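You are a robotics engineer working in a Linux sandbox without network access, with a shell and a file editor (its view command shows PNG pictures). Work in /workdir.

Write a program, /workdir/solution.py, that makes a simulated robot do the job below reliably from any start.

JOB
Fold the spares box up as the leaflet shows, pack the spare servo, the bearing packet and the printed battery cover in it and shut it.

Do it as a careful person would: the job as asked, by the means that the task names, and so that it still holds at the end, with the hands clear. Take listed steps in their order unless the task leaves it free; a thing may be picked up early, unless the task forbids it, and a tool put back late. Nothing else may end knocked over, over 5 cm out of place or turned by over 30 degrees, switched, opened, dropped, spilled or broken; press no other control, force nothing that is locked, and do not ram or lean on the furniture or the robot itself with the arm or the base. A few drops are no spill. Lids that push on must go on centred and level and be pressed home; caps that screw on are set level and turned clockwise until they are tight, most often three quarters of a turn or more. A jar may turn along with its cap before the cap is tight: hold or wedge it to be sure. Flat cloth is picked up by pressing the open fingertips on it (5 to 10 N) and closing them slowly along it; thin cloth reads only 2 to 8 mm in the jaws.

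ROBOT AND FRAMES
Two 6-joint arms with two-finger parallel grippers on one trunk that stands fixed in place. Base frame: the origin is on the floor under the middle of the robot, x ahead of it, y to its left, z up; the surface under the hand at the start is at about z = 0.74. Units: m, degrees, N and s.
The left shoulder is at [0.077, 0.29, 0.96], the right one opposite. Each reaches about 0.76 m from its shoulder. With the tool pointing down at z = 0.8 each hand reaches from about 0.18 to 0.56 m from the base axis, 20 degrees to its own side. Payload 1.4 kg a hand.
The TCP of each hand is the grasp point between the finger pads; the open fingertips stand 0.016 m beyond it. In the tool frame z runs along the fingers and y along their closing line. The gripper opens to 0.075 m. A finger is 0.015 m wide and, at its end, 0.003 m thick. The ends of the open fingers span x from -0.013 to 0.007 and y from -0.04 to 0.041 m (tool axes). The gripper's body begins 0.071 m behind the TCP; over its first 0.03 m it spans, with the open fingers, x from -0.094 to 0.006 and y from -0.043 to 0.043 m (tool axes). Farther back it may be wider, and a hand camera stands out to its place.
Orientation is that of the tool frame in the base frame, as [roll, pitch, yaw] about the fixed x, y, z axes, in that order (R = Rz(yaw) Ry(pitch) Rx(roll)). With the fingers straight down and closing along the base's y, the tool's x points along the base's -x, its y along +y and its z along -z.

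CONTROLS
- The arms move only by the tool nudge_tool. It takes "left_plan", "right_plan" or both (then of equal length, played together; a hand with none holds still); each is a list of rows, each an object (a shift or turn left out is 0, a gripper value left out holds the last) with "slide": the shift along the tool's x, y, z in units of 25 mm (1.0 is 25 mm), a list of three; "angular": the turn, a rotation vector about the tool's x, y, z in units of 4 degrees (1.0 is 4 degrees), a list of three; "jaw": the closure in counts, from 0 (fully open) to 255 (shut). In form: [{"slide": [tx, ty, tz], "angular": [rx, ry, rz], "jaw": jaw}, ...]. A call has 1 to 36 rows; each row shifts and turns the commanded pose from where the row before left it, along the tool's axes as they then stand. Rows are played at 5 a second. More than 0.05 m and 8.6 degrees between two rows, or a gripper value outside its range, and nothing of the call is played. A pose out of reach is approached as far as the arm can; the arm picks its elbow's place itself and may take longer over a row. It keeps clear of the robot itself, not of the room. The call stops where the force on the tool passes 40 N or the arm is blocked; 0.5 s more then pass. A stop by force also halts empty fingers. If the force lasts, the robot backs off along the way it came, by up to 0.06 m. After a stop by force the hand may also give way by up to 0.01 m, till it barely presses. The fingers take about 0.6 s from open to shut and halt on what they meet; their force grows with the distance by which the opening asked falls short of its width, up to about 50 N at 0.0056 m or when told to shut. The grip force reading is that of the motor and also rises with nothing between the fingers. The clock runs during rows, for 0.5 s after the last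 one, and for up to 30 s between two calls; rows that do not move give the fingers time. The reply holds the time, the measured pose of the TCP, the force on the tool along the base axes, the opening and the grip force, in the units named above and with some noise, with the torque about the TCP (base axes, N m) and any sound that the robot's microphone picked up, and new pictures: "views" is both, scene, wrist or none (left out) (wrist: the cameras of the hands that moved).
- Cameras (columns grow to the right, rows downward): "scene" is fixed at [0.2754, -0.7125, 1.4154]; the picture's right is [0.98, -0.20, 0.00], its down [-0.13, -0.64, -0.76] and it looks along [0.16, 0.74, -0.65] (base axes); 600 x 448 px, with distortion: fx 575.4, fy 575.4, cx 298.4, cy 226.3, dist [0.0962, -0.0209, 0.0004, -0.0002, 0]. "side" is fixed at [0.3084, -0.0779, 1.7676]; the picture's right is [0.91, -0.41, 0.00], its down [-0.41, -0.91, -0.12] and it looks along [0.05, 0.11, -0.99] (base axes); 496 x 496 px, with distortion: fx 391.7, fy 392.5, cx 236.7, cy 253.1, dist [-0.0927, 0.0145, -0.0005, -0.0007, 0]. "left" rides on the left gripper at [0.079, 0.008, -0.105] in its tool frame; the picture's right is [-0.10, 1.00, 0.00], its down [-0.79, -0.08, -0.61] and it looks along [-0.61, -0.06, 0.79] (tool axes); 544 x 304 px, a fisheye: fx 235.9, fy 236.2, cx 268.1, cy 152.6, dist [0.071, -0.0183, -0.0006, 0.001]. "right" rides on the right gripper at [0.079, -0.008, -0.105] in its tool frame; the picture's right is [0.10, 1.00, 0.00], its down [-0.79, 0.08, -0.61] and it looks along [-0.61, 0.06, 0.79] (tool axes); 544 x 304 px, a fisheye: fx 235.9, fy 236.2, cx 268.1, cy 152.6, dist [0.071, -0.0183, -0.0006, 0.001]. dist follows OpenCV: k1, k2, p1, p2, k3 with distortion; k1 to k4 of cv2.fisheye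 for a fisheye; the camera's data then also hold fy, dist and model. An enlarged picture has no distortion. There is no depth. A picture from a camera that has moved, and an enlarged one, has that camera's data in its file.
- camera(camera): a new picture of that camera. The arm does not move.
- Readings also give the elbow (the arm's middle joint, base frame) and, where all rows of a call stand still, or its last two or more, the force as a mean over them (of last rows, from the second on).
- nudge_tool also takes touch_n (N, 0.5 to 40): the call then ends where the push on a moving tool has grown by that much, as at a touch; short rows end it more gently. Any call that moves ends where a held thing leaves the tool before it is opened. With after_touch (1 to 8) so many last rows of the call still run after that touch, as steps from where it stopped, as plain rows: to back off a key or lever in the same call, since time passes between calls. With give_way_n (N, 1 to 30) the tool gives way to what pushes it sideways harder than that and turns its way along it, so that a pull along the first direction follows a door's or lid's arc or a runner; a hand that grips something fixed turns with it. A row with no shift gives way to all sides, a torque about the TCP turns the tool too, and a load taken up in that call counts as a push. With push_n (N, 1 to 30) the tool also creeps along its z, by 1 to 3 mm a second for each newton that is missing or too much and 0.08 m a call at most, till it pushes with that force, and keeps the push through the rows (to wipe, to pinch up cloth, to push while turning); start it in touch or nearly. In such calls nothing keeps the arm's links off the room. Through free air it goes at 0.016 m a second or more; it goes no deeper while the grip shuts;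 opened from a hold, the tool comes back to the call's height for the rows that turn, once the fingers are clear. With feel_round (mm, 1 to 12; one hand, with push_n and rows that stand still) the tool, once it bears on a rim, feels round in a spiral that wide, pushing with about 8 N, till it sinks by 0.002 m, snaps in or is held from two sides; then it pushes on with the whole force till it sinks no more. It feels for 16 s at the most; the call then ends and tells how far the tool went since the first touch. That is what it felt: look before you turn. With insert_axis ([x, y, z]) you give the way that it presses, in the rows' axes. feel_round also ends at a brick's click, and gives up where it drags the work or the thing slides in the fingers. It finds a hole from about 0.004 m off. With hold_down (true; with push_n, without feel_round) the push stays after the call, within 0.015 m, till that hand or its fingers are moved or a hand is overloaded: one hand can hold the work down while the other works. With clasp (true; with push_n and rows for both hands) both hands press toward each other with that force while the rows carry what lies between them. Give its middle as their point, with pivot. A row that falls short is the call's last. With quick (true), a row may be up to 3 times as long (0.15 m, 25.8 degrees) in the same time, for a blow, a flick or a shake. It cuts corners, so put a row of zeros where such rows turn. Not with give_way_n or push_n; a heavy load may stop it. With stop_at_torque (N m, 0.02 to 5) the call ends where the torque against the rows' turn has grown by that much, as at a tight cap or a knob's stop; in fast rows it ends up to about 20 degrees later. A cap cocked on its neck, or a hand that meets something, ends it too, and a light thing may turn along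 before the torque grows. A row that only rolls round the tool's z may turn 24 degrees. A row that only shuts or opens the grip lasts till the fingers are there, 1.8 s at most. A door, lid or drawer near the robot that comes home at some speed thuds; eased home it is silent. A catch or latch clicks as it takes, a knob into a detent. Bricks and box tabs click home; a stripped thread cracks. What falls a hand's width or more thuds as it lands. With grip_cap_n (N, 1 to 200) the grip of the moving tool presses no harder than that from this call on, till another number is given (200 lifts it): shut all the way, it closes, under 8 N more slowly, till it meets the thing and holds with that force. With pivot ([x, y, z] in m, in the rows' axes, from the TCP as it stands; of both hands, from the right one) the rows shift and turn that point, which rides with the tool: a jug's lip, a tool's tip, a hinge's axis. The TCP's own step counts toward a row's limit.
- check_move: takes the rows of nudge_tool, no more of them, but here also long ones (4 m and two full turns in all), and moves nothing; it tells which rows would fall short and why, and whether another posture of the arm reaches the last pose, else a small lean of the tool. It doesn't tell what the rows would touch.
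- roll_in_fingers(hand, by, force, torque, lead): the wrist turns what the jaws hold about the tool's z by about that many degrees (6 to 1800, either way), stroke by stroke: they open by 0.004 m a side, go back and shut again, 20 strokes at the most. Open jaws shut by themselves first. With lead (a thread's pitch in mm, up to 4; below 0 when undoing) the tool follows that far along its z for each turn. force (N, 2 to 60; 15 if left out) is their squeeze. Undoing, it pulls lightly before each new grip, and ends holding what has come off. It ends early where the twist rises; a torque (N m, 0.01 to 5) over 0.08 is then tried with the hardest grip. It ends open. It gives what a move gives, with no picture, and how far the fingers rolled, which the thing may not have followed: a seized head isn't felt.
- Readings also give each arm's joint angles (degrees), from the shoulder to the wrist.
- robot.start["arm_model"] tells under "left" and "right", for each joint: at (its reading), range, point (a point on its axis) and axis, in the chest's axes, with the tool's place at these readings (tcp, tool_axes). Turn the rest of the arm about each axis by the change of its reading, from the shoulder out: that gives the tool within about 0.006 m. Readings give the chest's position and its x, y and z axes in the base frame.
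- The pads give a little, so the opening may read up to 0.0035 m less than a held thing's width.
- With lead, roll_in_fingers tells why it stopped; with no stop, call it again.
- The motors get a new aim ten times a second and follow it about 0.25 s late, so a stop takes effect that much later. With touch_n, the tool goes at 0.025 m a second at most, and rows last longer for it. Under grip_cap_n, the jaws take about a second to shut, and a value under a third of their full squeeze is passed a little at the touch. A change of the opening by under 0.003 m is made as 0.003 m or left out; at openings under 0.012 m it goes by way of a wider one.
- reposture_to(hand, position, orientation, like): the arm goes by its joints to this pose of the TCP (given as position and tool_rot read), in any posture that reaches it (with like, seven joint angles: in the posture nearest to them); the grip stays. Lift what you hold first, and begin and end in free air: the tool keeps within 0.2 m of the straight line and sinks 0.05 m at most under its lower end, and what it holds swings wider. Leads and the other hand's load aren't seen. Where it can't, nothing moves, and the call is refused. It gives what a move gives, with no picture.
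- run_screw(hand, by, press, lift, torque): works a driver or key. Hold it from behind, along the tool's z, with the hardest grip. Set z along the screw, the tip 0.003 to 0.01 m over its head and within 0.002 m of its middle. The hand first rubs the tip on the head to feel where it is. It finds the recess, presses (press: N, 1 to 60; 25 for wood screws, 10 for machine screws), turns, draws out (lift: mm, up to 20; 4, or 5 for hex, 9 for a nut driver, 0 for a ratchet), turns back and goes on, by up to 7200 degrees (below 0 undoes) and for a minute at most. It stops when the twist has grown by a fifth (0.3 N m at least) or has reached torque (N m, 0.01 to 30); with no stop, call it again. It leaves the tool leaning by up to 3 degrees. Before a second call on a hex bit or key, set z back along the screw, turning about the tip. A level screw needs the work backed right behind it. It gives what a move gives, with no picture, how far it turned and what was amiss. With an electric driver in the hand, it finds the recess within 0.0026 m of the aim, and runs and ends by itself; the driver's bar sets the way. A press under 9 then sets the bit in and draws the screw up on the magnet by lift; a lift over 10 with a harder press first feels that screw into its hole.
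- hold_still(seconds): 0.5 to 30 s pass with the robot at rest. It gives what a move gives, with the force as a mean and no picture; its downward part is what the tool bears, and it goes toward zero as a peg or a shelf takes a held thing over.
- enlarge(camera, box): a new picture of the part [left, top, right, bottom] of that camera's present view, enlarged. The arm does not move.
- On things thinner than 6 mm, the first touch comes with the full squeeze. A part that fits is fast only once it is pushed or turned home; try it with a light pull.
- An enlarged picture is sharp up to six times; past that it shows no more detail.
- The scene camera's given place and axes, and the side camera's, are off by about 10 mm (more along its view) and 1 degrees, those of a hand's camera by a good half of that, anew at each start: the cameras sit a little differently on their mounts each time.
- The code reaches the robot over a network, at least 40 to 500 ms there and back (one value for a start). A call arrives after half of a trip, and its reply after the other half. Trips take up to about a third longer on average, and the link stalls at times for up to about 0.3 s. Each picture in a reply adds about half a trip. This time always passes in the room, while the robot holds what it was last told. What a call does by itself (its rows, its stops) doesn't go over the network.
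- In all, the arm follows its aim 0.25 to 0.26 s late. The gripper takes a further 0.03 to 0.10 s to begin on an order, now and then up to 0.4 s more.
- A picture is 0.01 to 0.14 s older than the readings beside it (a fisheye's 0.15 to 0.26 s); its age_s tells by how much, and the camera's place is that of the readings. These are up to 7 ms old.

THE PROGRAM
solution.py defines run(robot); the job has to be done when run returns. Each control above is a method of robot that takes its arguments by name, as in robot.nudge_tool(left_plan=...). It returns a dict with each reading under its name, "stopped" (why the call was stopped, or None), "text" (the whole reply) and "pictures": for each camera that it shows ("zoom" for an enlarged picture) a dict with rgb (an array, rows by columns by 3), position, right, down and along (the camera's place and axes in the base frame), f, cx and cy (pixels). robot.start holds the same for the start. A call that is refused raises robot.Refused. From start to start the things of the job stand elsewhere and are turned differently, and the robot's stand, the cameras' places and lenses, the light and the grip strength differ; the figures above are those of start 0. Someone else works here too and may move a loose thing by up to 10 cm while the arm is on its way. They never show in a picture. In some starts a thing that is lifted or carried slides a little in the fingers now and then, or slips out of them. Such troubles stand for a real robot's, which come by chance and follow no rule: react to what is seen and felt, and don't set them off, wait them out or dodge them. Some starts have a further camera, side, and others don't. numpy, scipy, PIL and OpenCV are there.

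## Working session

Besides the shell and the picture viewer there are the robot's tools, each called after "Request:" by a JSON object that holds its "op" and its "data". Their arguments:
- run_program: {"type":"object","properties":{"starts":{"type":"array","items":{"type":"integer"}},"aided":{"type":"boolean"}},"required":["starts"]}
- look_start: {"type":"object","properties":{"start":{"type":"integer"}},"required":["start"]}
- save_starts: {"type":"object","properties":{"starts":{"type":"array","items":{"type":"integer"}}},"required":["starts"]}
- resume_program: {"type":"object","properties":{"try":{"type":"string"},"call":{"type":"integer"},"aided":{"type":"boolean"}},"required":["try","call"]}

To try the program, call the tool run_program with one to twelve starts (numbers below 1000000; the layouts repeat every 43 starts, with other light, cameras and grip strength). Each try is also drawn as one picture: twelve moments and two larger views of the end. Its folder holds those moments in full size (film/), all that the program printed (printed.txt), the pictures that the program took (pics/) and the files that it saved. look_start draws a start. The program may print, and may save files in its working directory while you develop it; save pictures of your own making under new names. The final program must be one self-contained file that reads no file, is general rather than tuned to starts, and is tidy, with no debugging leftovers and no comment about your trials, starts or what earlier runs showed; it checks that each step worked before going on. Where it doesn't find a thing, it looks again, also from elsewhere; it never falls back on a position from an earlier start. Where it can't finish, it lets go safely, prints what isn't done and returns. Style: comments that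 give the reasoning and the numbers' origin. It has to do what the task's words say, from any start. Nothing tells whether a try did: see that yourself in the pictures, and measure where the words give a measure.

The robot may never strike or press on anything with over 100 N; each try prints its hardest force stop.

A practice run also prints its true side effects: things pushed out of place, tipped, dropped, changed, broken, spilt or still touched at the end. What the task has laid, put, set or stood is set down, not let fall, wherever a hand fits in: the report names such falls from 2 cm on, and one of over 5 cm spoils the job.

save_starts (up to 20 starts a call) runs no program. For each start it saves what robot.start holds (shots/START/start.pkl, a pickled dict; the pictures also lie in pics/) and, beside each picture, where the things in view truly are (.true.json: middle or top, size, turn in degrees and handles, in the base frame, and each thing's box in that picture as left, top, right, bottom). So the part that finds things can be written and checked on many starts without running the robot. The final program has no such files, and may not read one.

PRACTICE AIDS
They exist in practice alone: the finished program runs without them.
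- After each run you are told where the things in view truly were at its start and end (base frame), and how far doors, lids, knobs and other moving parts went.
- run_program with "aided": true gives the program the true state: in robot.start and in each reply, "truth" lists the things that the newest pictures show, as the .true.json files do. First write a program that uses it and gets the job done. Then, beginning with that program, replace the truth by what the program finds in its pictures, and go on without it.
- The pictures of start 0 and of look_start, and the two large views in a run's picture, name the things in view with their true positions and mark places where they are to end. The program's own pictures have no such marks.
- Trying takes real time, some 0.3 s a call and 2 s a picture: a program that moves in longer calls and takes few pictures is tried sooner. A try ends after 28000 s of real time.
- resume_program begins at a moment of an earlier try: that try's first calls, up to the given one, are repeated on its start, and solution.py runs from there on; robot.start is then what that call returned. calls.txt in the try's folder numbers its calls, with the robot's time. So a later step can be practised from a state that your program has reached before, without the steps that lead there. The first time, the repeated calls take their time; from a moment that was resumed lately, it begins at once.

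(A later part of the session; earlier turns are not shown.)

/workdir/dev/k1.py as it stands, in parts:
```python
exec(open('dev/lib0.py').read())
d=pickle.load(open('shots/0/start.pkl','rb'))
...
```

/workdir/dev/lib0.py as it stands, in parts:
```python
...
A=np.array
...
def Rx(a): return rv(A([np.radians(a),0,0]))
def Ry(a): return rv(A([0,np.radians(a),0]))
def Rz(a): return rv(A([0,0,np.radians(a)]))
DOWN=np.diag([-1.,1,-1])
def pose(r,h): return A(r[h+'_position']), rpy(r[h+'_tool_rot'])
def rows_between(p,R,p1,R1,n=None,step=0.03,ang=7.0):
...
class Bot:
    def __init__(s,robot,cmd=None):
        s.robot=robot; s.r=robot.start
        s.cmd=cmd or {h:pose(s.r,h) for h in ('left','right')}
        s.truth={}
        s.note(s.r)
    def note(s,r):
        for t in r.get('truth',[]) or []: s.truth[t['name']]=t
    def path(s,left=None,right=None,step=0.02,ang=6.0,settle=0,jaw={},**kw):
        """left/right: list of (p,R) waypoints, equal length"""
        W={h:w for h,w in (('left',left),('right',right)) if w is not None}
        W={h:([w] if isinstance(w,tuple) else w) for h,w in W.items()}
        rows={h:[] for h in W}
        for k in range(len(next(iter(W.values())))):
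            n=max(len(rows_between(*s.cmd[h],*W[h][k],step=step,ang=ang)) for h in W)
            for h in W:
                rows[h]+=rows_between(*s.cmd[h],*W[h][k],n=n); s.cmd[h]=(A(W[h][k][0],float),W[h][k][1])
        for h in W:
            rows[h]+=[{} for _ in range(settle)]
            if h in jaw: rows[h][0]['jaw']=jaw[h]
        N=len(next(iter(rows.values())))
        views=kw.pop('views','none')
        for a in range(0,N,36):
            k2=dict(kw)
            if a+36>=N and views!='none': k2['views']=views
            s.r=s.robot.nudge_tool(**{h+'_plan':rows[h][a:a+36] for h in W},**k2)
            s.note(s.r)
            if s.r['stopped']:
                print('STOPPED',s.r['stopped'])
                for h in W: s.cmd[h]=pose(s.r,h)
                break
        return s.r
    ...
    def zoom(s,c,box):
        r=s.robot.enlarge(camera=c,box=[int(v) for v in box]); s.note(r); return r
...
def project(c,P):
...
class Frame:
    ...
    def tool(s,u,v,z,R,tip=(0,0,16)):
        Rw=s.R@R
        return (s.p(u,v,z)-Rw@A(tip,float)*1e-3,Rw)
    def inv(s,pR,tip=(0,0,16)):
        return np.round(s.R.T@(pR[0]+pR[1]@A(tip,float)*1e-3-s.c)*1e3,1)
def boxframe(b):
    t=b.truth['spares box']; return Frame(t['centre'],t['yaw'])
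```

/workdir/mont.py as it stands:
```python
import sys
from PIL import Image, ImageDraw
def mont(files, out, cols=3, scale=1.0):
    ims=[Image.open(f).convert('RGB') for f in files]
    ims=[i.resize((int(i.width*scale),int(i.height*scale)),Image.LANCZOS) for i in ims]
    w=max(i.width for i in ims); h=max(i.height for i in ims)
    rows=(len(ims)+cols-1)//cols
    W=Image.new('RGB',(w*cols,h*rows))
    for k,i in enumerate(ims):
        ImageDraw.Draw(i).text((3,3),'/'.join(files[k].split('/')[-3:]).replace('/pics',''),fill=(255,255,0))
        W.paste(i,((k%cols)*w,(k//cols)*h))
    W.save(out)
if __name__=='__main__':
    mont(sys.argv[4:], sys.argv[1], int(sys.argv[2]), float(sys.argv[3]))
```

Request:
{"op": "run_program", "data": {"starts": [0], "aided": true}}

```text
start 0: the program ran to its end; ended at 49 s after 26 calls; force stops 0; side effects: spares box is still touched; picture: runs/008_start0/film.png
truly, at the start (base frame, m): spares box middle [0.364, -0.033, 0.741], turned -106.0 degrees; spare servo middle [0.254, 0.191, 0.75], turned -93.0 degrees; spares box inside top [0.365, -0.034, 0.742], turned -106.0 degrees; bearing packet middle [0.397, 0.179, 0.749], turned -88.0 degrees; printed battery cover middle [0.354, -0.241, 0.749], turned -85.0 degrees; spares box left front ear middle [0.31, 0.1, 0.741], turned to -0.0 degrees (shut 90.0, open 0.0); spares box left side middle [0.395, 0.075, 0.741], turned to -0.0 degrees (shut 90.0, open 0.0); spares box right side middle [0.332, -0.142, 0.741], turned to -0.0 degrees (shut 90.0, open 0.0); spares box right front ear middle [0.247, -0.117, 0.741], turned to -0.0 degrees (shut 90.0, open 0.0); spares box front wall middle [0.278, -0.009, 0.741], turned to -0.0 degrees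 (shut 90.0, open 0.0); spares box wall top middle [0.25, 0.0, 0.741], turned to -0.0 degrees (shut 90.0, open 0.0); spares box inner wall middle [0.222, 0.008, 0.741], turned to -0.0 degrees (shut 90.0, open 0.0); spares box right back ear middle [0.417, -0.166, 0.741], turned to 0.0 degrees (shut 90.0, open 0.0); spares box left back ear middle [0.48, 0.05, 0.741], turned to 0.0 degrees (shut 90.0, open 0.0); spares box back wall middle [0.449, -0.058, 0.741], turned to -0.0 degrees (shut 90.0, open 0.0); orange plug middle [0.295, -0.312, 0.746], turned -90.0 degrees
truly, at the end (base frame, m): spares box middle [0.364, -0.035, 0.741], turned -106.0 degrees; spare servo middle [0.254, 0.191, 0.75], turned -93.0 degrees; spares box inside top [0.365, -0.035, 0.742], turned -106.0 degrees; bearing packet middle [0.397, 0.179, 0.749], turned -88.0 degrees; printed battery cover middle [0.354, -0.241, 0.749], turned -85.0 degrees; spares box left side middle [0.396, 0.074, 0.741], turned to 0.0 degrees (shut 90.0, open 0.0); spares box back wall middle [0.45, -0.06, 0.741], turned to 0.0 degrees (shut 90.0, open 0.0); spares box left back ear middle [0.481, 0.049, 0.741], turned to 0.0 degrees (shut 90.0, open 0.0); spares box front wall middle [0.279, -0.01, 0.741], turned to 0.0 degrees (shut 90.0, open 0.0); spares box left front ear middle [0.31, 0.098, 0.741], turned to -0.0 degrees (shut 90.0, open 0.0); spares box wall top middle [0.25, -0.002, 0.741], turned to -0.0 degrees (shut 90.0, open 0.0); spares box right side middle [0.333, -0.144, 0.741], turned to 0.0 degrees (shut 90.0, open 0.0); spares box inner wall middle [0.223, 0.006, 0.741], turned to -0.0 degrees (shut 90.0, open 0.0); spares box lid middle [0.532, -0.084, 0.741], turned to -0.0 degrees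 (shut 90.0, open 0.0); spares box left lid wing middle [0.564, 0.014, 0.741], turned to 0.0 degrees (shut 90.0, open 0.0); spares box right back ear middle [0.418, -0.168, 0.741], turned to 0.0 degrees (shut 90.0, open 0.0)
truly, parts that move: spares box left front ear turns from 90 (shut) to 0 (open) degrees: -0 at the start, -0 to -0 on the way, -0 at the end; spares box left side turns from 90 (shut) to 0 (open) degrees: -0 at the start, -0 to -0 on the way, 0 at the end; spares box right side turns from 90 (shut) to 0 (open) degrees: -0 at the start, -0 to -0 on the way, 0 at the end; spares box right front ear turns from 90 (shut) to 0 (open) degrees: -0 at the start, -0 to -0 on the way, 0 at the end; spares box front wall turns from 90 (shut) to 0 (open) degrees: -0 at the start, -0 to -0 on the way, 0 at the end; spares box wall top turns from 90 (shut) to 0 (open) degrees: -0 at the start, -0 to -0 on the way, -0 at the end; spares box inner wall turns from 90 (shut) to 0 (open) degrees: -0 at the start, -0 to -0 on the way, -0 at the end; spares box right back ear turns from 90 (shut) to 0 (open) degrees: 0 at the start, 0 to 0 on the way, 0 at the end
(-168, -110, 0) [-157.4 -108.4   66.4] [-0.6, -0.3, 1.1]  ANG {} [0.364, -0.033, 0.741] -106.0 0
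(-168, -105, -25) [-157.4 -108.4   66.4] [0.7, -0.2, 2.3]  ANG {} [0.364, -0.033, 0.741] -106.0 0
(-166, -80, -25) [-160.2  -87.8   65.1] [-1.1, -1.5, 1.3]  ANG {} [0.364, -0.033, 0.741] -106.0 0
(-166, -72, -25) [-159.7  -80.3   65. ] [-0.2, -0.5, 1.1]  ANG {} [0.364, -0.033, 0.741] -106.0 0
(-163, -68, -10) [-155.6  -73.7   77.3] [0.7, -0.8, -2.0]  ANG {} [0.364, -0.033, 0.741] -106.0 0
(-163, -68, 0) [-156.2  -73.2   86.2] [0.9, -0.3, -2.2]  ANG {} [0.364, -0.033, 0.741] -106.0 0
(-163, -68, 15) [-155.7  -72.5  101.4] [1.3, -0.1, -1.5]  ANG {} [0.364, -0.033, 0.741] -106.0 0
(-163, -68, 30) [-157.5  -71.7  115.9] [0.8, -0.7, -1.6]  ANG {} [0.364, -0.033, 0.741] -106.0 0
(-163, -68, 45) [-156.4  -70.5  131.4] [-0.2, 0.5, -1.3]  ANG {} [0.364, -0.033, 0.741] -106.0 0
(-163, -68, -10) [-154.8  -71.5   82.8] [0.3, 0.5, 0.6]  ANG {} [0.364, -0.033, 0.741] -106.0 0
held ANG {} [0.364, -0.034, 0.741] -106.0 0
(np.float64(-158.5111597951964), -65, np.float64(12.017521411359173)) [-152.5  -69.2   98.7] [1.7, 0.8, -0.6]  ANG {} [0.364, -0.034, 0.741] -106.0 0
(np.float64(-154.089876837019), -65, np.float64(28.517974045915537)) [-148.3  -69.3  113.8] [-0.6, 1.0, -1.3]  ANG {} [0.364, -0.035, 0.741] -106.0 0
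(np.float64(-146.870489570875), -65, np.float64(43.99999999999999)) [-140.2  -69.   128. ] [-0.4, 1.0, -1.2]  ANG {} [0.364, -0.035, 0.741] -106.0 0
(np.float64(-131.29646455628165), -65, np.float64(64.29646455628165)) [-123.7  -66.4  148.4] [0.1, 0.4, -1.4]  ANG {} [0.364, -0.035, 0.741] -106.0 0
(np.float64(-111.00000000000001), -65, np.float64(79.87048957087498)) [-103.5  -64.1  167.9] [-1.6, 0.7, -0.5]  ANG {} [0.364, -0.035, 0.741] -106.0 0
(np.float64(-87.36426642004703), -65, np.float64(89.6607309763287)) [-79.7 -62.7 178.5] [-2.6, 0.9, -0.9]  ANG {} [0.364, -0.035, 0.741] -106.0 0
(np.float64(-62.00000000000001), -65, np.float64(93.0)) [-54.1 -62.2 181.2] [-1.1, 1.1, -0.7]  ANG {} [0.364, -0.035, 0.741] -106.0 0
(-100, -65, 100) [-92.1 -62.4 189.4] [1.6, -0.7, 0.6]  ANG {} [0.364, -0.035, 0.741] -106.0 0
(-150, -80, 110) [-138.9  -74.3  201.6] [1.8, 0.9, -0.1]  ANG {} [0.364, -0.035, 0.741] -106.0 0
later ANG {} [0.364, -0.035, 0.741] -106.0 0
```

```bash
cd /workdir; head -8 runs/008_start0/printed.txt;  python3 mont.py /tmp/a.png 2 1 runs/008_start0/pics/*_zoom.png
```

```text
(-168, -110, 0) [-157.4 -108.4   66.4] [-0.6, -0.3, 1.1]  ANG {} [0.364, -0.033, 0.741] -106.0 0
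(-168, -105, -25) [-157.4 -108.4   66.4] [0.7, -0.2, 2.3]  ANG {} [0.364, -0.033, 0.741] -106.0 0
(-166, -80, -25) [-160.2  -87.8   65.1] [-1.1, -1.5, 1.3]  ANG {} [0.364, -0.033, 0.741] -106.0 0
(-166, -72, -25) [-159.7  -80.3   65. ] [-0.2, -0.5, 1.1]  ANG {} [0.364, -0.033, 0.741] -106.0 0
(-163, -68, -10) [-155.6  -73.7   77.3] [0.7, -0.8, -2.0]  ANG {} [0.364, -0.033, 0.741] -106.0 0
(-163, -68, 0) [-156.2  -73.2   86.2] [0.9, -0.3, -2.2]  ANG {} [0.364, -0.033, 0.741] -106.0 0
(-163, -68, 15) [-155.7  -72.5  101.4] [1.3, -0.1, -1.5]  ANG {} [0.364, -0.033, 0.741] -106.0 0
(-163, -68, 30) [-157.5  -71.7  115.9] [0.8, -0.7, -1.6]  ANG {} [0.364, -0.033, 0.741] -106.0 0
```

View /tmp/a.png

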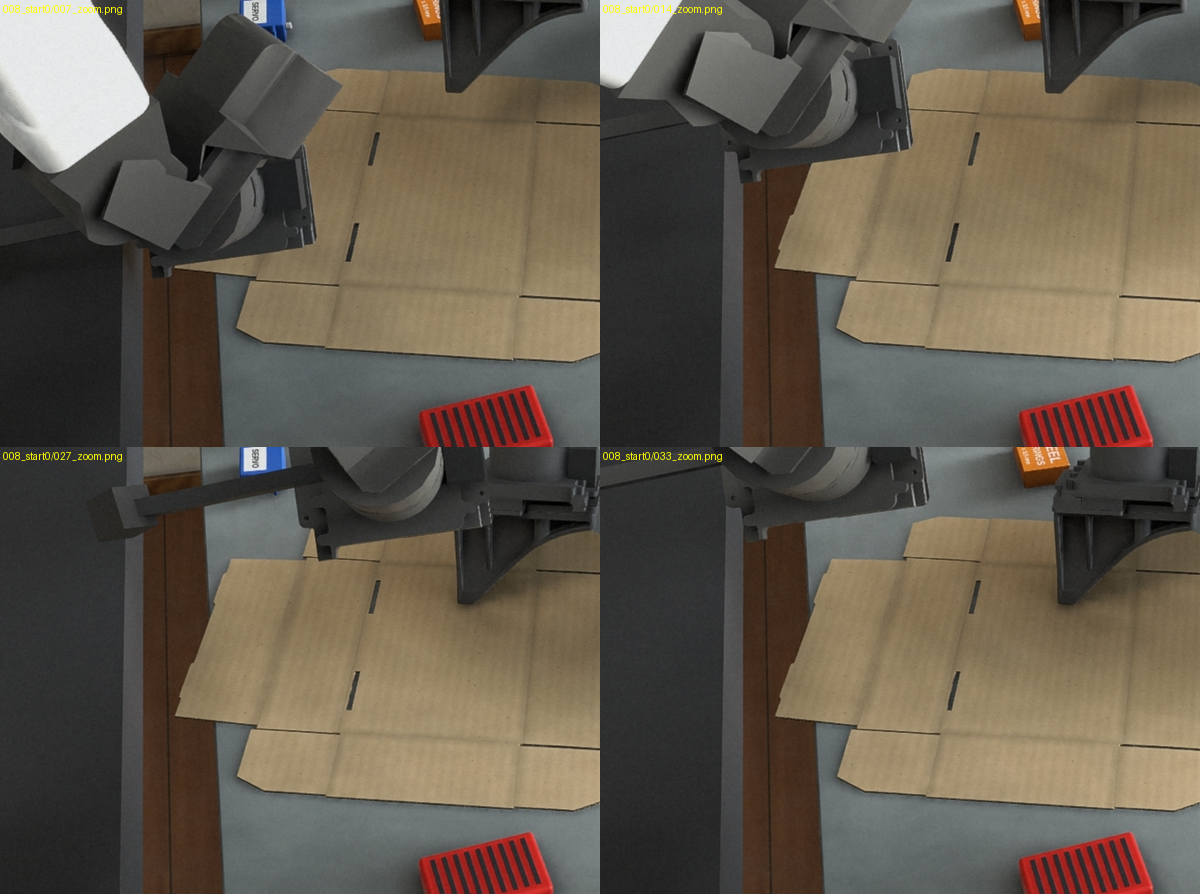

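```bash
cd /workdir; python3 - <<'EOF'
s=open('dev/lib0.py').read()
s=s.replace("""            s.note(s.r)
            if s.r['stopped']:""","""            s.note(s.r)
            ex=[l for l in s.r['text'].split('\\n') if not l.startswith(('t:','left_','right_','chest','left joints','right joints'))]
            if ex: print('NOTE',ex)
            if s.r['stopped']:""")
open('dev/lib0.py','w').write(s)
EOF
cat > dev/e6.py <<'EOF'
def run(robot):
    b=Bot(robot); F=boxframe(b)
    b.path(left=(A([0.3,0.35,1.0]),DOWN))
    def chk(nm,p,R):
        p0,R0=b.cmd['right']
        rows=rows_between(p0,R0,p+[0.05,0,0.15],R,n=1)+rows_between(p+[0.05,0,0.15],R,p+[0,0,0.15],R,n=1)+rows_between(p+[0,0,0.15],R,p,R,n=1)
        print(nm,p,robot.check_move(right_plan=rows)['text'][:210])
    for x in (0.16,0.19,0.22,0.25):
        chk('down',A([x,-0.05,0.75]),DOWN)
    for x in (0.16,0.19,0.22):
        chk('yaw90',A([x,-0.05,0.75]),Rz(90)@DOWN)
    for x in (0.16,0.19,0.22,0.25):
        chk('tilt50',A([x,-0.05,0.75]),Rx(50)@DOWN)
    for x in (0.16,0.19):
        chk('back40',A([x,-0.05,0.75]),Ry(40)@Rz(90)@DOWN)
    for x in (0.19,0.22,0.25,0.28):
        chk('fwd40',A([x,-0.05,0.75]),Ry(-40)@Rz(90)@DOWN)
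    b.path(right=(A([0.19,-0.05,0.76]),DOWN))
EOF
cat dev/lib0.py dev/e6.py > solution.py
cat > dev/tri.py <<'EOF'
exec(open('dev/lib0.py').read())
from PIL import Image
def topview(c,z,x0=0.0,x1=0.9,y0=-0.5,y1=0.5,res=0.0015):
    xs=np.arange(x1,x0,-res); ys=np.arange(y1,y0,-res)
    X,Y=np.meshgrid(xs,ys,indexing='ij'); uv=project(c,np.c_[X.ravel(),Y.ravel(),np.full(X.size,z)]).astype(np.float32).reshape(*X.shape,2)
    im=cv2.remap(c['rgb'],uv[...,0],uv[...,1],cv2.INTER_LINEAR)
    return im
if __name__=='__main__':
    out=[]
    for z in (0.74,0.80,0.86):
      row=[]
      for s,cn in ((0,'side'),(2,'scene'),(1,'scene')):
        c=pickle.load(open(f'shots/{s}/start.pkl','rb'))['pictures'][cn]
        im=topview(c,z,0,0.35,-0.45,0.45)
        im=(255*(im/255.)**0.6).astype(np.uint8)
        for x in (0.1,0.15,0.2): im[int((0.35-x)/0.0015),::4]=(255,0,0)
        row.append(im)
      out.append(np.hstack(row))
    Image.fromarray(np.vstack(out)).save('/tmp/a.png')
EOF
python3 dev/tri.py
```

```text
(no output)
```

Request:
{"op": "run_program", "data": {"starts": [0], "aided": true}}

```text
start 0: the program ran to its end; ended at 13 s after 19 calls; force stops 0; side effects: none; picture: runs/009_start0/film.png
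truly, at the start (base frame, m): spares box middle [0.364, -0.033, 0.741], turned -106.0 degrees; spare servo middle [0.254, 0.191, 0.75], turned -93.0 degrees; spares box inside top [0.365, -0.034, 0.742], turned -106.0 degrees; bearing packet middle [0.397, 0.179, 0.749], turned -88.0 degrees; printed battery cover middle [0.354, -0.241, 0.749], turned -85.0 degrees; spares box left front ear middle [0.31, 0.1, 0.741], turned to -0.0 degrees (shut 90.0, open 0.0); spares box left side middle [0.395, 0.075, 0.741], turned to -0.0 degrees (shut 90.0, open 0.0); spares box right side middle [0.332, -0.142, 0.741], turned to -0.0 degrees (shut 90.0, open 0.0); spares box right front ear middle [0.247, -0.117, 0.741], turned to -0.0 degrees (shut 90.0, open 0.0); spares box front wall middle [0.278, -0.009, 0.741], turned to -0.0 degrees (shut 90.0, open 0.0); spares box wall top middle [0.25, 0.0, 0.741], turned to -0.0 degrees (shut 90.0, open 0.0); spares box inner wall middle [0.222, 0.008, 0.741], turned to -0.0 degrees (shut 90.0, open 0.0); spares box right back ear middle [0.417, -0.166, 0.741], turned to 0.0 degrees (shut 90.0, open 0.0); spares box left back ear middle [0.48, 0.05, 0.741], turned to 0.0 degrees (shut 90.0, open 0.0); spares box back wall middle [0.449, -0.058, 0.741], turned to -0.0 degrees (shut 90.0, open 0.0); orange plug middle [0.295, -0.312, 0.746], turned -90.0 degrees
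truly, at the end (base frame, m): spares box middle [0.364, -0.033, 0.741], turned -106.0 degrees; spare servo middle [0.254, 0.191, 0.75], turned -93.0 degrees; spares box inside top [0.365, -0.034, 0.742], turned -106.0 degrees; bearing packet middle [0.397, 0.179, 0.749], turned -88.0 degrees; printed battery cover middle [0.354, -0.241, 0.749], turned -85.0 degrees; spares box inner wall middle [0.222, 0.008, 0.741], turned to -0.0 degrees (shut 90.0, open 0.0); spares box wall top middle [0.25, 0.0, 0.741], turned to -0.0 degrees (shut 90.0, open 0.0); spares box right front ear middle [0.247, -0.117, 0.741], turned to -0.0 degrees (shut 90.0, open 0.0); spares box front wall middle [0.278, -0.009, 0.741], turned to -0.0 degrees (shut 90.0, open 0.0); spares box right side middle [0.332, -0.142, 0.741], turned to -0.0 degrees (shut 90.0, open 0.0); spares box left front ear middle [0.31, 0.1, 0.741], turned to -0.0 degrees (shut 90.0, open 0.0); spares box left side middle [0.395, 0.075, 0.741], turned to -0.0 degrees (shut 90.0, open 0.0); spares box right back ear middle [0.417, -0.166, 0.741], turned to 0.0 degrees (shut 90.0, open 0.0); spares box back wall middle [0.449, -0.058, 0.741], turned to -0.0 degrees (shut 90.0, open 0.0); white tray middle [0.415, 0.355, 0.758], turned -90.0 degrees; orange plug middle [0.295, -0.312, 0.746], turned -90.0 degrees
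truly, parts that move: spares box left front ear turns from 90 (shut) to 0 (open) degrees: -0 at the start, -0 to -0 on the way, -0 at the end; spares box left side turns from 90 (shut) to 0 (open) degrees: -0 at the start, -0 to -0 on the way, -0 at the end; spares box right side turns from 90 (shut) to 0 (open) degrees: -0 at the start, -0 to -0 on the way, -0 at the end; spares box right front ear turns from 90 (shut) to 0 (open) degrees: -0 at the start, -0 to -0 on the way, -0 at the end; spares box front wall turns from 90 (shut) to 0 (open) degrees: -0 at the start, -0 to -0 on the way, -0 at the end; spares box wall top turns from 90 (shut) to 0 (open) degrees: -0 at the start, -0 to -0 on the way, -0 at the end; spares box inner wall turns from 90 (shut) to 0 (open) degrees: -0 at the start, -0 to -0 on the way, -0 at the end; spares box right back ear turns from 90 (shut) to 0 (open) degrees: 0 at the start, 0 to 0 on the way, 0 at the end
hand would fall short: row 3 (row 3: the arm would meet the robot's body; short by 0.126 m and 0.0 degrees; no clear posture reaches the last pose from here)
yaw90 [ 0.22 -0.05  0.75] right hand would fall short: row 3 (row 3: the arm would meet the robot's body; short by 0.067 m and 0.0 degrees; no clear posture reaches the last pose from here; it does with the tool turned by [-11.0, 11.0, 
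tilt50 [ 0.16 -0.05  0.75] right hand would fall short: row 2, 3 (row 2: the arm would meet the robot's body; short by 0.012 m and 0.0 degrees; no clear posture reaches the last pose from here)
tilt50 [ 0.19 -0.05  0.75] right hand would fall short: row 3 (row 3: the arm would meet the robot's body; short by 0.058 m and 0.0 degrees; no clear posture reaches the last pose from here)
tilt50 [ 0.22 -0.05  0.75] right hand would fall short: row 3 (row 3: the arm would meet the robot's body; short by 0.058 m and 0.0 degrees; no clear posture reaches the last pose from here; it does with the tool turned by [-21.0, 14.0, 
tilt50 [ 0.25 -0.05  0.75] right hand would fall short: row 3 (row 3: the arm would meet the robot's body; short by 0.056 m and 0.0 degrees; no clear posture reaches the last pose from here; it does with the tool turned by [-11.0, 7.0, 8
back40 [ 0.16 -0.05  0.75] right hand would fall short: row 3 (row 3: the arm would meet the robot's body; short by 0.097 m and 0.0 degrees; no clear posture reaches the last pose from here)
back40 [ 0.19 -0.05  0.75] right hand would fall short: row 1, 3 (row 1: joint 4 at its end (1 is at the shoulder); short by 0.017 m and 13.0 degrees; another posture of the arm reaches the last pose)
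fwd40 [ 0.19 -0.05  0.75] right hand would fall short: row 3 (row 3: the arm would meet the robot's body; short by 0.14 m and 0.0 degrees; no clear posture reaches the last pose from here)
fwd40 [ 0.22 -0.05  0.75] right hand would fall short: row 3 (row 3: the arm would meet the robot's body; short by 0.12 m and 0.0 degrees; no clear posture reaches the last pose from here)
fwd40 [ 0.25 -0.05  0.75] right hand would fall short: row 3 (row 3: the arm would meet the robot's body; short by 0.1 m and 0.0 degrees; no clear posture reaches the last pose from here; it does with the tool turned by [0.0, 15.0, 0.0]
fwd40 [ 0.28 -0.05  0.75] right hand would fall short: row 3 (row 3: the arm would meet the robot's body; short by 0.012 m and 0.0 degrees; no clear posture reaches the last pose from here; it does with the tool turned by [-8.0, 11.0, -
```

View /tmp/a.png

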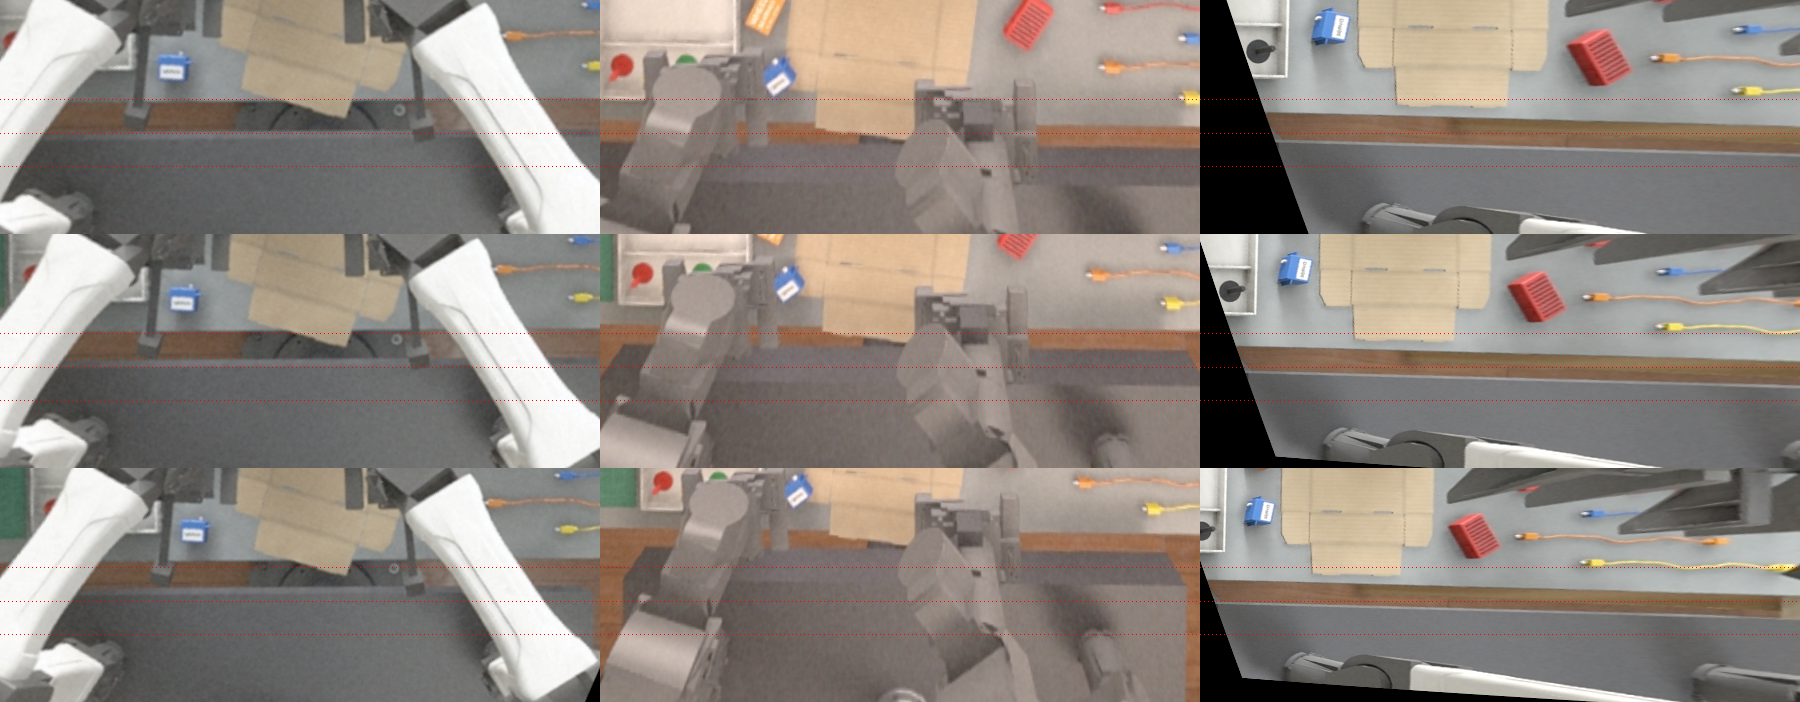

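```bash
cd /workdir; cat >> dev/lib0.py <<'EOF'
import builtins
_log=open('log.txt','a')
def print(*a,**k): builtins.print(*a,**k,file=_log); _log.flush()
EOF
cat > dev/e7.py <<'EOF'
def run(robot):
    b=Bot(robot); F=boxframe(b)
    RL=Rx(-25)@DOWN   # points right, leans left
    def ang(): return b.truth['spares box right side']['now'], b.truth['spares box right side']['centre'][2]
    tipR=(0,-37.5,16)
    for hv in (40,130):
      b.path(left=[F.tool(0,hv,40,RL)],jaw={'left':255},settle=2)
      b.path(left=F.tool(0,hv,-22,RL),step=0.01,settle=2)
      for tilt,pre,fast in ((3,15,1),(10,15,1),(10,30,1),(18,25,1),(10,12,0)):
        RR=Rx(tilt)@DOWN
        F=boxframe(b)
        b.path(right=F.tool(0,-146,20,RR,tipR),jaw={'right':0},settle=2)
        b.path(right=F.tool(0,-146,-8,RR,tipR),step=0.01,settle=1)
        p0=F.inv(pose(b.r,'right'),tipR); z0=p0[2]; print('hold',hv,'tilt',tilt,'pre',pre,'fast',fast,'table',p0,b.r['right_wrist_force'])
        seq=((-141+pre,-3,0.005),(-141+pre,22,0.03)) if fast else ((-141+pre,-3,0.005),(-141+pre,4,0.002),(-141+pre,8,0.002),(-141+pre,12,0.002),(-141+pre,22,0.002))
        for v,z,st in seq:
            b.path(right=F.tool(0,v,z+z0,RR,tipR),step=st,settle=1)
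            print('  ',v,z,F.inv(pose(b.r,'right'),tipR),b.r['right_wrist_force'],ang())
        b.path(right=[F.tool(0,-156,25,RR,tipR)],settle=1)
        print('   released',ang())
      b.path(left=F.tool(0,hv,40,RL))
EOF
cat dev/lib0.py dev/e7.py > solution.py
```

```text
(no output)
```

Request:
{"op": "run_program", "data": {"starts": [0], "aided": true}}

```text
start 0: the program ran to its end; ended at 111 s after 62 calls; force stops 2, the hardest at 40 N; side effects: none; picture: runs/010_start0/film.png
truly, at the start (base frame, m): spares box middle [0.364, -0.033, 0.741], turned -106.0 degrees; spare servo middle [0.254, 0.191, 0.75], turned -93.0 degrees; spares box inside top [0.365, -0.034, 0.742], turned -106.0 degrees; bearing packet middle [0.397, 0.179, 0.749], turned -88.0 degrees; printed battery cover middle [0.354, -0.241, 0.749], turned -85.0 degrees; spares box left front ear middle [0.31, 0.1, 0.741], turned to -0.0 degrees (shut 90.0, open 0.0); spares box left side middle [0.395, 0.075, 0.741], turned to -0.0 degrees (shut 90.0, open 0.0); spares box right side middle [0.332, -0.142, 0.741], turned to -0.0 degrees (shut 90.0, open 0.0); spares box right front ear middle [0.247, -0.117, 0.741], turned to -0.0 degrees (shut 90.0, open 0.0); spares box front wall middle [0.278, -0.009, 0.741], turned to -0.0 degrees (shut 90.0, open 0.0); spares box wall top middle [0.25, 0.0, 0.741], turned to -0.0 degrees (shut 90.0, open 0.0); spares box inner wall middle [0.222, 0.008, 0.741], turned to -0.0 degrees (shut 90.0, open 0.0); spares box right back ear middle [0.417, -0.166, 0.741], turned to 0.0 degrees (shut 90.0, open 0.0); spares box left back ear middle [0.48, 0.05, 0.741], turned to 0.0 degrees (shut 90.0, open 0.0); spares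 box back wall middle [0.449, -0.058, 0.741], turned to -0.0 degrees (shut 90.0, open 0.0); orange plug middle [0.295, -0.312, 0.746], turned -90.0 degrees
truly, at the end (base frame, m): spares box middle [0.404, 0.048, 0.741], turned -103.0 degrees; spare servo middle [0.254, 0.199, 0.75], turned -89.0 degrees; spares box inside top [0.405, 0.048, 0.742], turned -103.0 degrees; bearing packet middle [0.412, 0.218, 0.749], turned -103.0 degrees; printed battery cover middle [0.354, -0.241, 0.749], turned -85.0 degrees; spares box right side middle [0.378, -0.062, 0.741], turned to -0.0 degrees (shut 90.0, open 0.0); spares box left side middle [0.43, 0.158, 0.741], turned to -0.0 degrees (shut 90.0, open 0.0); spares box right front ear middle [0.291, -0.041, 0.741], turned to 0.0 degrees (shut 90.0, open 0.0); spares box left front ear middle [0.344, 0.178, 0.741], turned to 0.0 degrees (shut 90.0, open 0.0); spares box left back ear middle [0.516, 0.137, 0.741], turned to 0.0 degrees (shut 90.0, open 0.0); spares box right back ear middle [0.464, -0.082, 0.741], turned to 0.0 degrees (shut 90.0, open 0.0); spares box front wall middle [0.317, 0.068, 0.741], turned to 0.0 degrees (shut 90.0, open 0.0); spares box wall top middle [0.289, 0.075, 0.741], turned to 0.0 degrees (shut 90.0, open 0.0); spares box back wall middle [0.491, 0.027, 0.741], turned to -0.0 degrees (shut 90.0, open 0.0); spares box inner wall middle [0.261, 0.082, 0.741], turned to 0.0 degrees (shut 90.0, open 0.0); white tray middle [0.415, 0.355, 0.758], turned -90.0 degrees
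truly, parts that move: spares box left front ear turns from 90 (shut) to 0 (open) degrees: -0 at the start, -0 to -0 on the way, 0 at the end; spares box left side turns from 90 (shut) to 0 (open) degrees: -0 at the start, -0 to -0 on the way, -0 at the end; spares box right side turns from 90 (shut) to 0 (open) degrees: -0 at the start, -0 to 1.3 on the way, -0 at the end; spares box right front ear turns from 90 (shut) to 0 (open) degrees: -0 at the start, -0 to -0 on the way, 0 at the end; spares box front wall turns from 90 (shut) to 0 (open) degrees: -0 at the start, -0 to -0 on the way, 0 at the end; spares box wall top turns from 90 (shut) to 0 (open) degrees: -0 at the start, -0 to -0 on the way, 0 at the end; spares box inner wall turns from 90 (shut) to 0 (open) degrees: -0 at the start, -0 to -0 on the way, 0 at the end; spares box right back ear turns from 90 (shut) to 0 (open) degrees: 0 at the start, 0 to 0 on the way, 0 at the end
```

```bash
cd /workdir; cat runs/010_start0/log.txt; head -8 runs/009_start0/printed.txt | cut -c1-170
```

```text
hold 40 tilt 3 pre 15 fast 1 table [   1.8 -145.4    0.7] [0.2, -0.3, 6.9]
   -126 -3 [  -0.4 -141.6    1.2] [-2.2, -5.1, 2.2] (0.0, 0.741)
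   -126 22 [   0.7 -134.3   16. ] [-0.6, -0.7, -0.5] (1.2, 0.742)
   released (1.2, 0.742)
hold 40 tilt 10 pre 15 fast 1 table [   2.7 -144.8    0.4] [-0.3, -0.6, 8.6]
   -126 -3 [   1.  -141.4    0.9] [-1.4, -4.0, 0.6] (1.2, 0.742)
   -126 22 [  -2.  -134.7   15.4] [0.3, -1.2, -1.2] (1.3, 0.742)
   released (1.3, 0.742)
hold 40 tilt 10 pre 30 fast 1 table [   4.5 -145.5    0.3] [0.3, -0.8, 7.8]
   -111 -3 [   3.1 -141.2    1. ] [-1.4, -7.1, 4.2] (1.1, 0.742)
   -111 22 [  -3.1 -123.3   14.9] [-0.5, -0.1, -1.9] (1.2, 0.742)
   released (1.2, 0.742)
NOTE ['stops so far: 1, the hardest at 40 N', 'stopped in row 4 (right hand): the force on the tool passed its limit at 40 N (the readings are from after the stop); the commanded pose is now the measured one']
STOPPED stopped in row 4 (right hand): the force on the tool passed its limit at 40 N (the readings are from after the stop); the commanded pose is now the measured one
hold 40 tilt 18 pre 25 fast 1 table [   2.5 -144.4    0.5] [-0.8, 0.4, 0.5]
NOTE ['stops so far: 1, the hardest at 40 N']
   -116 -3 [   1.5 -116.7    0.5] [-1.9, -0.8, 1.8] (1.0, 0.741)
NOTE ['stops so far: 1, the hardest at 40 N']
   -116 22 [  -3.9 -120.8   15.5] [-0.4, 0.4, -0.6] (1.0, 0.741)
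NOTE ['stops so far: 1, the hardest at 40 N']
   released (1.0, 0.741)
NOTE ['stops so far: 1, the hardest at 40 N']
NOTE ['stops so far: 2, the hardest at 40 N', 'stopped in row 4 (right hand): the force on the tool passed its limit at 40 N (the readings are from after the stop); the commanded pose is now the measured one']
STOPPED stopped in row 4 (right hand): the force on the tool passed its limit at 40 N (the readings are from after the stop); the commanded pose is now the measured one
hold 40 tilt 10 pre 12 fast 0 table [   2.  -142.9    0.6] [-0.1, -0.5, 1.0]
NOTE ['stops so far: 2, the hardest at 40 N']
   -129 -3 [  -0.7 -134.8    1.1] [-2.5, -1.0, 1.6] (0.4, 0.741)
NOTE ['stops so far: 2, the hardest at 40 N']
   -129 4 [  -1.5 -134.4    2.2] [-0.5, -1.1, -0.6] (0.4, 0.741)
NOTE ['stops so far: 2, the hardest at 40 N']
   -129 8 [  -0.8 -133.2    3. ] [-0.7, -0.5, -0.8] (0.4, 0.741)
NOTE ['stops so far: 2, the hardest at 40 N']
   -129 12 [  -1.6 -133.9    4.3] [-0.6, -0.6, -1.3] (0.4, 0.741)
NOTE ['stops so far: 2, the hardest at 40 N']
   -129 22 [  -0.9 -132.7   15.1] [0.7, 0.0, -1.3] (0.4, 0.741)
NOTE ['stops so far: 2, the hardest at 40 N']
   released (0.4, 0.741)
NOTE ['stops so far: 2, the hardest at 40 N']
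NOTE ['stops so far: 2, the hardest at 40 N']
NOTE ['stops so far: 2, the hardest at 40 N']
NOTE ['stops so far: 2, the hardest at 40 N']
NOTE ['stops so far: 2, the hardest at 40 N']
hold 130 tilt 3 pre 15 fast 1 table [  -0.5 -146.1    1. ] [-1.2, -1.2, 8.8]
NOTE ['stops so far: 2, the hardest at 40 N']
   -126 -3 [  -1.1 -135.4    1.6] [-2.1, -0.6, 1.2] (0.3, 0.741)
NOTE ['stops so far: 2, the hardest at 40 N']
   -126 22 [   0.1 -134.6   13.8] [0.0, -0.5, -1.0] (0.3, 0.741)
NOTE ['stops so far: 2, the hardest at 40 N']
   released (0.3, 0.741)
NOTE ['stops so far: 2, the hardest at 40 N']
NOTE ['stops so far: 2, the hardest at 40 N']
hold 130 tilt 10 pre 15 fast 1 table [   2.5 -144.4    0.4] [0.3, 0.2, 7.5]
NOTE ['stops so far: 2, the hardest at 40 N']
   -126 -3 [   0.5 -134.1    1. ] [-1.9, -1.0, 2.5] (0.3, 0.741)
NOTE ['stops so far: 2, the hardest at 40 N']
   -126 22 [  -0.6 -134.7   13.8] [0.3, -0.4, -1.5] (0.3, 0.741)
NOTE ['stops so far: 2, the hardest at 40 N']
   released (0.3, 0.741)
NOTE ['stops so far: 2, the hardest at 40 N']
NOTE ['stops so far: 2, the hardest at 40 N']
hold 130 tilt 10 pre 30 fast 1 table [   4.3 -146.7    0.5] [0.2, -1.3, 7.0]
NOTE ['stops so far: 2, the hardest at 40 N']
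   -111 -3 [  -1.1 -120.4    1.3] [-1.4, -1.3, 2.7] (0.2, 0.741)
NOTE ['stops so far: 2, the hardest at 40 N']
   -111 22 [  -0.8 -120.1   13.6] [-1.3, 0.6, -1.8] (0.2, 0.741)
NOTE ['stops so far: 2, the hardest at 40 N']
   released (0.2, 0.741)
NOTE ['stops so far: 2, the hardest at 40 N']
NOTE ['stops so far: 2, the hardest at 40 N']
hold 130 tilt 18 pre 25 fast 1 table [   3.  -146.     0.3] [-1.2, -2.7, 7.9]
NOTE ['stops so far: 2, the hardest at 40 N']
   -116 -3 [   2.1 -126.6    1. ] [-1.8, -2.9, 1.4] (0.2, 0.741)
NOTE ['stops so far: 2, the hardest at 40 N']
   -116 22 [   0.7 -125.1   12.1] [-0.6, -0.1, -1.8] (0.2, 0.741)
NOTE ['stops so far: 2, the hardest at 40 N']
   released (0.2, 0.741)
NOTE ['stops so far: 2, the hardest at 40 N']
NOTE ['stops so far: 2, the hardest at 40 N']
hold 130 tilt 10 pre 12 fast 0 table [   0.7 -143.6    1.1] [-0.7, -2.2, 5.6]
NOTE ['stops so far: 2, the hardest at 40 N']
   -129 -3 [  -1.2 -140.4    1.5] [-1.9, -3.7, 1.6] (0.1, 0.741)
NOTE ['stops so far: 2, the hardest at 40 N']
   -129 4 [  -2.5 -139.2    3.7] [-1.4, -1.9, -0.4] (-0.0, 0.741)
NOTE ['stops so far: 2, the hardest at 40 N']
   -129 8 [  -1.8 -135.8    4.7] [-0.9, -1.1, -0.1] (-0.0, 0.741)
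NOTE ['stops so far: 2, the hardest at 40 N']
   -129 12 [   0.1 -133.8    6. ] [0.5, -0.5, -0.8] (-0.0, 0.741)
NOTE ['stops so far: 2, the hardest at 40 N']
   -129 22 [  -0.4 -134.2   14.2] [0.2, -0.7, -2.0] (-0.0, 0.741)
NOTE ['stops so far: 2, the hardest at 40 N']
   released (-0.0, 0.741)
NOTE ['stops so far: 2, the hardest at 40 N']
down [ 0.16 -0.05  0.75] right hand would fall short: row 3 (row 3: the arm would meet the robot's body; short by 0.128 m and 0.0 degrees; no clear posture reaches the la
down [ 0.19 -0.05  0.75] right hand would fall short: row 3 (row 3: the arm would meet the robot's body; short by 0.006 m and 0.0 degrees; no clear posture reaches the la
down [ 0.22 -0.05  0.75] right hand would fall short: row 3 (row 3: the arm would meet the robot's body; short by 0.006 m and 0.0 degrees; no clear posture reaches the la
down [ 0.25 -0.05  0.75] right hand would fall short: row 3 (row 3: the arm would meet the robot's body; short by 0.006 m and 0.0 degrees; no clear posture reaches the la
yaw90 [ 0.16 -0.05  0.75] right hand would fall short: row 3 (row 3: the arm would meet the robot's body; short by 0.126 m and 0.0 degrees; no clear posture reaches the l
yaw90 [ 0.19 -0.05  0.75] right hand would fall short: row 3 (row 3: the arm would meet the robot's body; short by 0.126 m and 0.0 degrees; no clear posture reaches the l
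yaw90 [ 0.22 -0.05  0.75] right hand would fall short: row 3 (row 3: the arm would meet the robot's body; short by 0.067 m and 0.0 degrees; no clear posture reaches the l
tilt50 [ 0.16 -0.05  0.75] right hand would fall short: row 2, 3 (row 2: the arm would meet the robot's body; short by 0.012 m and 0.0 degrees; no clear posture reaches t
```

```bash
cd /workdir; python3 - <<'EOF'
s=open('dev/lib0.py').read()
s=s.replace("'left joints','right joints'))]","'left joints','right joints','stops so far','stopped'))]")
s=s.replace("for h in W: s.cmd[h]=pose(s.r,h)","for h in ('left','right'): s.cmd[h]=pose(s.r,h)")
open('dev/lib0.py','w').write(s)
EOF
cat > dev/e8.py <<'EOF'
def run(robot):
    b=Bot(robot); F=boxframe(b)
    RL=Rx(-25)@DOWN   # points right, leans left
    def ang(): return b.truth['spares box right side']['now']
    tipR=(0,-37.5,16)
    b.path(left=[F.tool(0,40,15,RL)],right=F.tool(0,-146,20,DOWN,tipR),jaw={'left':255},settle=2)
    b.path(left=F.tool(0,40,-25,RL),step=0.004,settle=2)
    for k,(tilt,pre,st) in enumerate(((3,15,.03),(3,15,.03),(3,15,.03),(0,15,.03),(0,15,.03),(-4,15,.03),(-4,15,.03),(3,25,.03),(3,25,.03),(3,10,.045),(3,10,.045))):
        RR=Rx(tilt)@DOWN
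        F=boxframe(b)
        b.path(right=F.tool(0,-147,12,RR,tipR),jaw={'right':0},settle=1)
        b.path(right=F.tool(0,-147,-7,RR,tipR),step=0.004,settle=1)
        p0=F.inv(pose(b.r,'right'),tipR); z0=p0[2]; print('tilt',tilt,'pre',pre,'table',p0,b.r['right_wrist_force'])
        b.path(right=F.tool(0,-141+pre,z0-3,RR,tipR),step=0.004,settle=1)
        print('  ',F.inv(pose(b.r,'right'),tipR),b.r['right_wrist_force'],ang())
        if k in (0,2): b.zoom('right',[160,95,250,146])
        b.path(right=F.tool(0,-141+pre,z0+st*1000-8,RR,tipR),step=0.05,settle=1)
        print('  ',F.inv(pose(b.r,'right'),tipR),b.r['right_wrist_force'],ang())
        if ang()>8: break
EOF
cat dev/lib0.py dev/e8.py > solution.py
```

```text
(no output)
```

Request:
{"op": "run_program", "data": {"starts": [0], "aided": true}}

```text
start 0: the program ran to its end; ended at 86 s after 48 calls; force stops 0; side effects: spares box is still touched; picture: runs/011_start0/film.png
truly, at the start (base frame, m): spares box middle [0.364, -0.033, 0.741], turned -106.0 degrees; spare servo middle [0.254, 0.191, 0.75], turned -93.0 degrees; spares box inside top [0.365, -0.034, 0.742], turned -106.0 degrees; bearing packet middle [0.397, 0.179, 0.749], turned -88.0 degrees; printed battery cover middle [0.354, -0.241, 0.749], turned -85.0 degrees; spares box left front ear middle [0.31, 0.1, 0.741], turned to -0.0 degrees (shut 90.0, open 0.0); spares box left side middle [0.395, 0.075, 0.741], turned to -0.0 degrees (shut 90.0, open 0.0); spares box right side middle [0.332, -0.142, 0.741], turned to -0.0 degrees (shut 90.0, open 0.0); spares box right front ear middle [0.247, -0.117, 0.741], turned to -0.0 degrees (shut 90.0, open 0.0); spares box front wall middle [0.278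, -0.009, 0.741], turned to -0.0 degrees (shut 90.0, open 0.0); spares box wall top middle [0.25, 0.0, 0.741], turned to -0.0 degrees (shut 90.0, open 0.0); spares box inner wall middle [0.222, 0.008, 0.741], turned to -0.0 degrees (shut 90.0, open 0.0); spares box right back ear middle [0.417, -0.166, 0.741], turned to 0.0 degrees (shut 90.0, open 0.0); spares box left back ear middle [0.48, 0.05, 0.741], turned to 0.0 degrees (shut 90.0, open 0.0); spares box back wall middle [0.449, -0.058, 0.741], turned to -0.0 degrees (shut 90.0, open 0.0); orange plug middle [0.295, -0.312, 0.746], turned -90.0 degrees
truly, at the end (base frame, m): spares box middle [0.364, -0.037, 0.741], turned -106.0 degrees; spare servo middle [0.254, 0.191, 0.75], turned -93.0 degrees; spares box inside top [0.365, -0.037, 0.742], turned -106.0 degrees; bearing packet middle [0.397, 0.179, 0.749], turned -88.0 degrees; printed battery cover middle [0.354, -0.241, 0.749], turned -85.0 degrees; spares box right side middle [0.332, -0.145, 0.742], turned to 1.1 degrees (shut 90.0, open 0.0); spares box left side middle [0.396, 0.072, 0.741], turned to 0.1 degrees (shut 90.0, open 0.0); spares box right front ear middle [0.247, -0.12, 0.742], turned to -0.0 degrees (shut 90.0, open 0.0); spares box right back ear middle [0.417, -0.17, 0.742], turned to 0.0 degrees (shut 90.0, open 0.0); spares box back wall middle [0.449, -0.062, 0.741], turned to 0.0 degrees (shut 90.0, open 0.0); spares box left back ear middle [0.48, 0.047, 0.741], turned to 0.0 degrees (shut 90.0, open 0.0); spares box front wall middle [0.278, -0.012, 0.741], turned to 0.0 degrees (shut 90.0, open 0.0); spares box left front ear middle [0.31, 0.097, 0.741], turned to -0.0 degrees (shut 90.0, open 0.0); spares box wall top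 middle [0.25, -0.003, 0.741], turned to -0.0 degrees (shut 90.0, open 0.0); spares box inner wall middle [0.222, 0.005, 0.741], turned to -0.0 degrees (shut 90.0, open 0.0); spares box lid middle [0.531, -0.086, 0.741], turned to -0.0 degrees (shut 90.0, open 0.0)
truly, parts that move: spares box left front ear turns from 90 (shut) to 0 (open) degrees: -0 at the start, -0 to -0 on the way, -0 at the end; spares box left side turns from 90 (shut) to 0 (open) degrees: -0 at the start, -0 to 0.1 on the way, 0.1 at the end; spares box right side turns from 90 (shut) to 0 (open) degrees: -0 at the start, -0 to 3.7 on the way, 1.1 at the end; spares box right front ear turns from 90 (shut) to 0 (open) degrees: -0 at the start, -0 to -0 on the way, -0 at the end; spares box front wall turns from 90 (shut) to 0 (open) degrees: -0 at the start, -0 to -0 on the way, 0 at the end; spares box wall top turns from 90 (shut) to 0 (open) degrees: -0 at the start, -0 to -0 on the way, -0 at the end; spares box inner wall turns from 90 (shut) to 0 (open) degrees: -0 at the start, -0 to -0 on the way, -0 at the end; spares box right back ear turns from 90 (shut) to 0 (open) degrees: 0 at the start, 0 to 0 on the way, 0 at the end
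```

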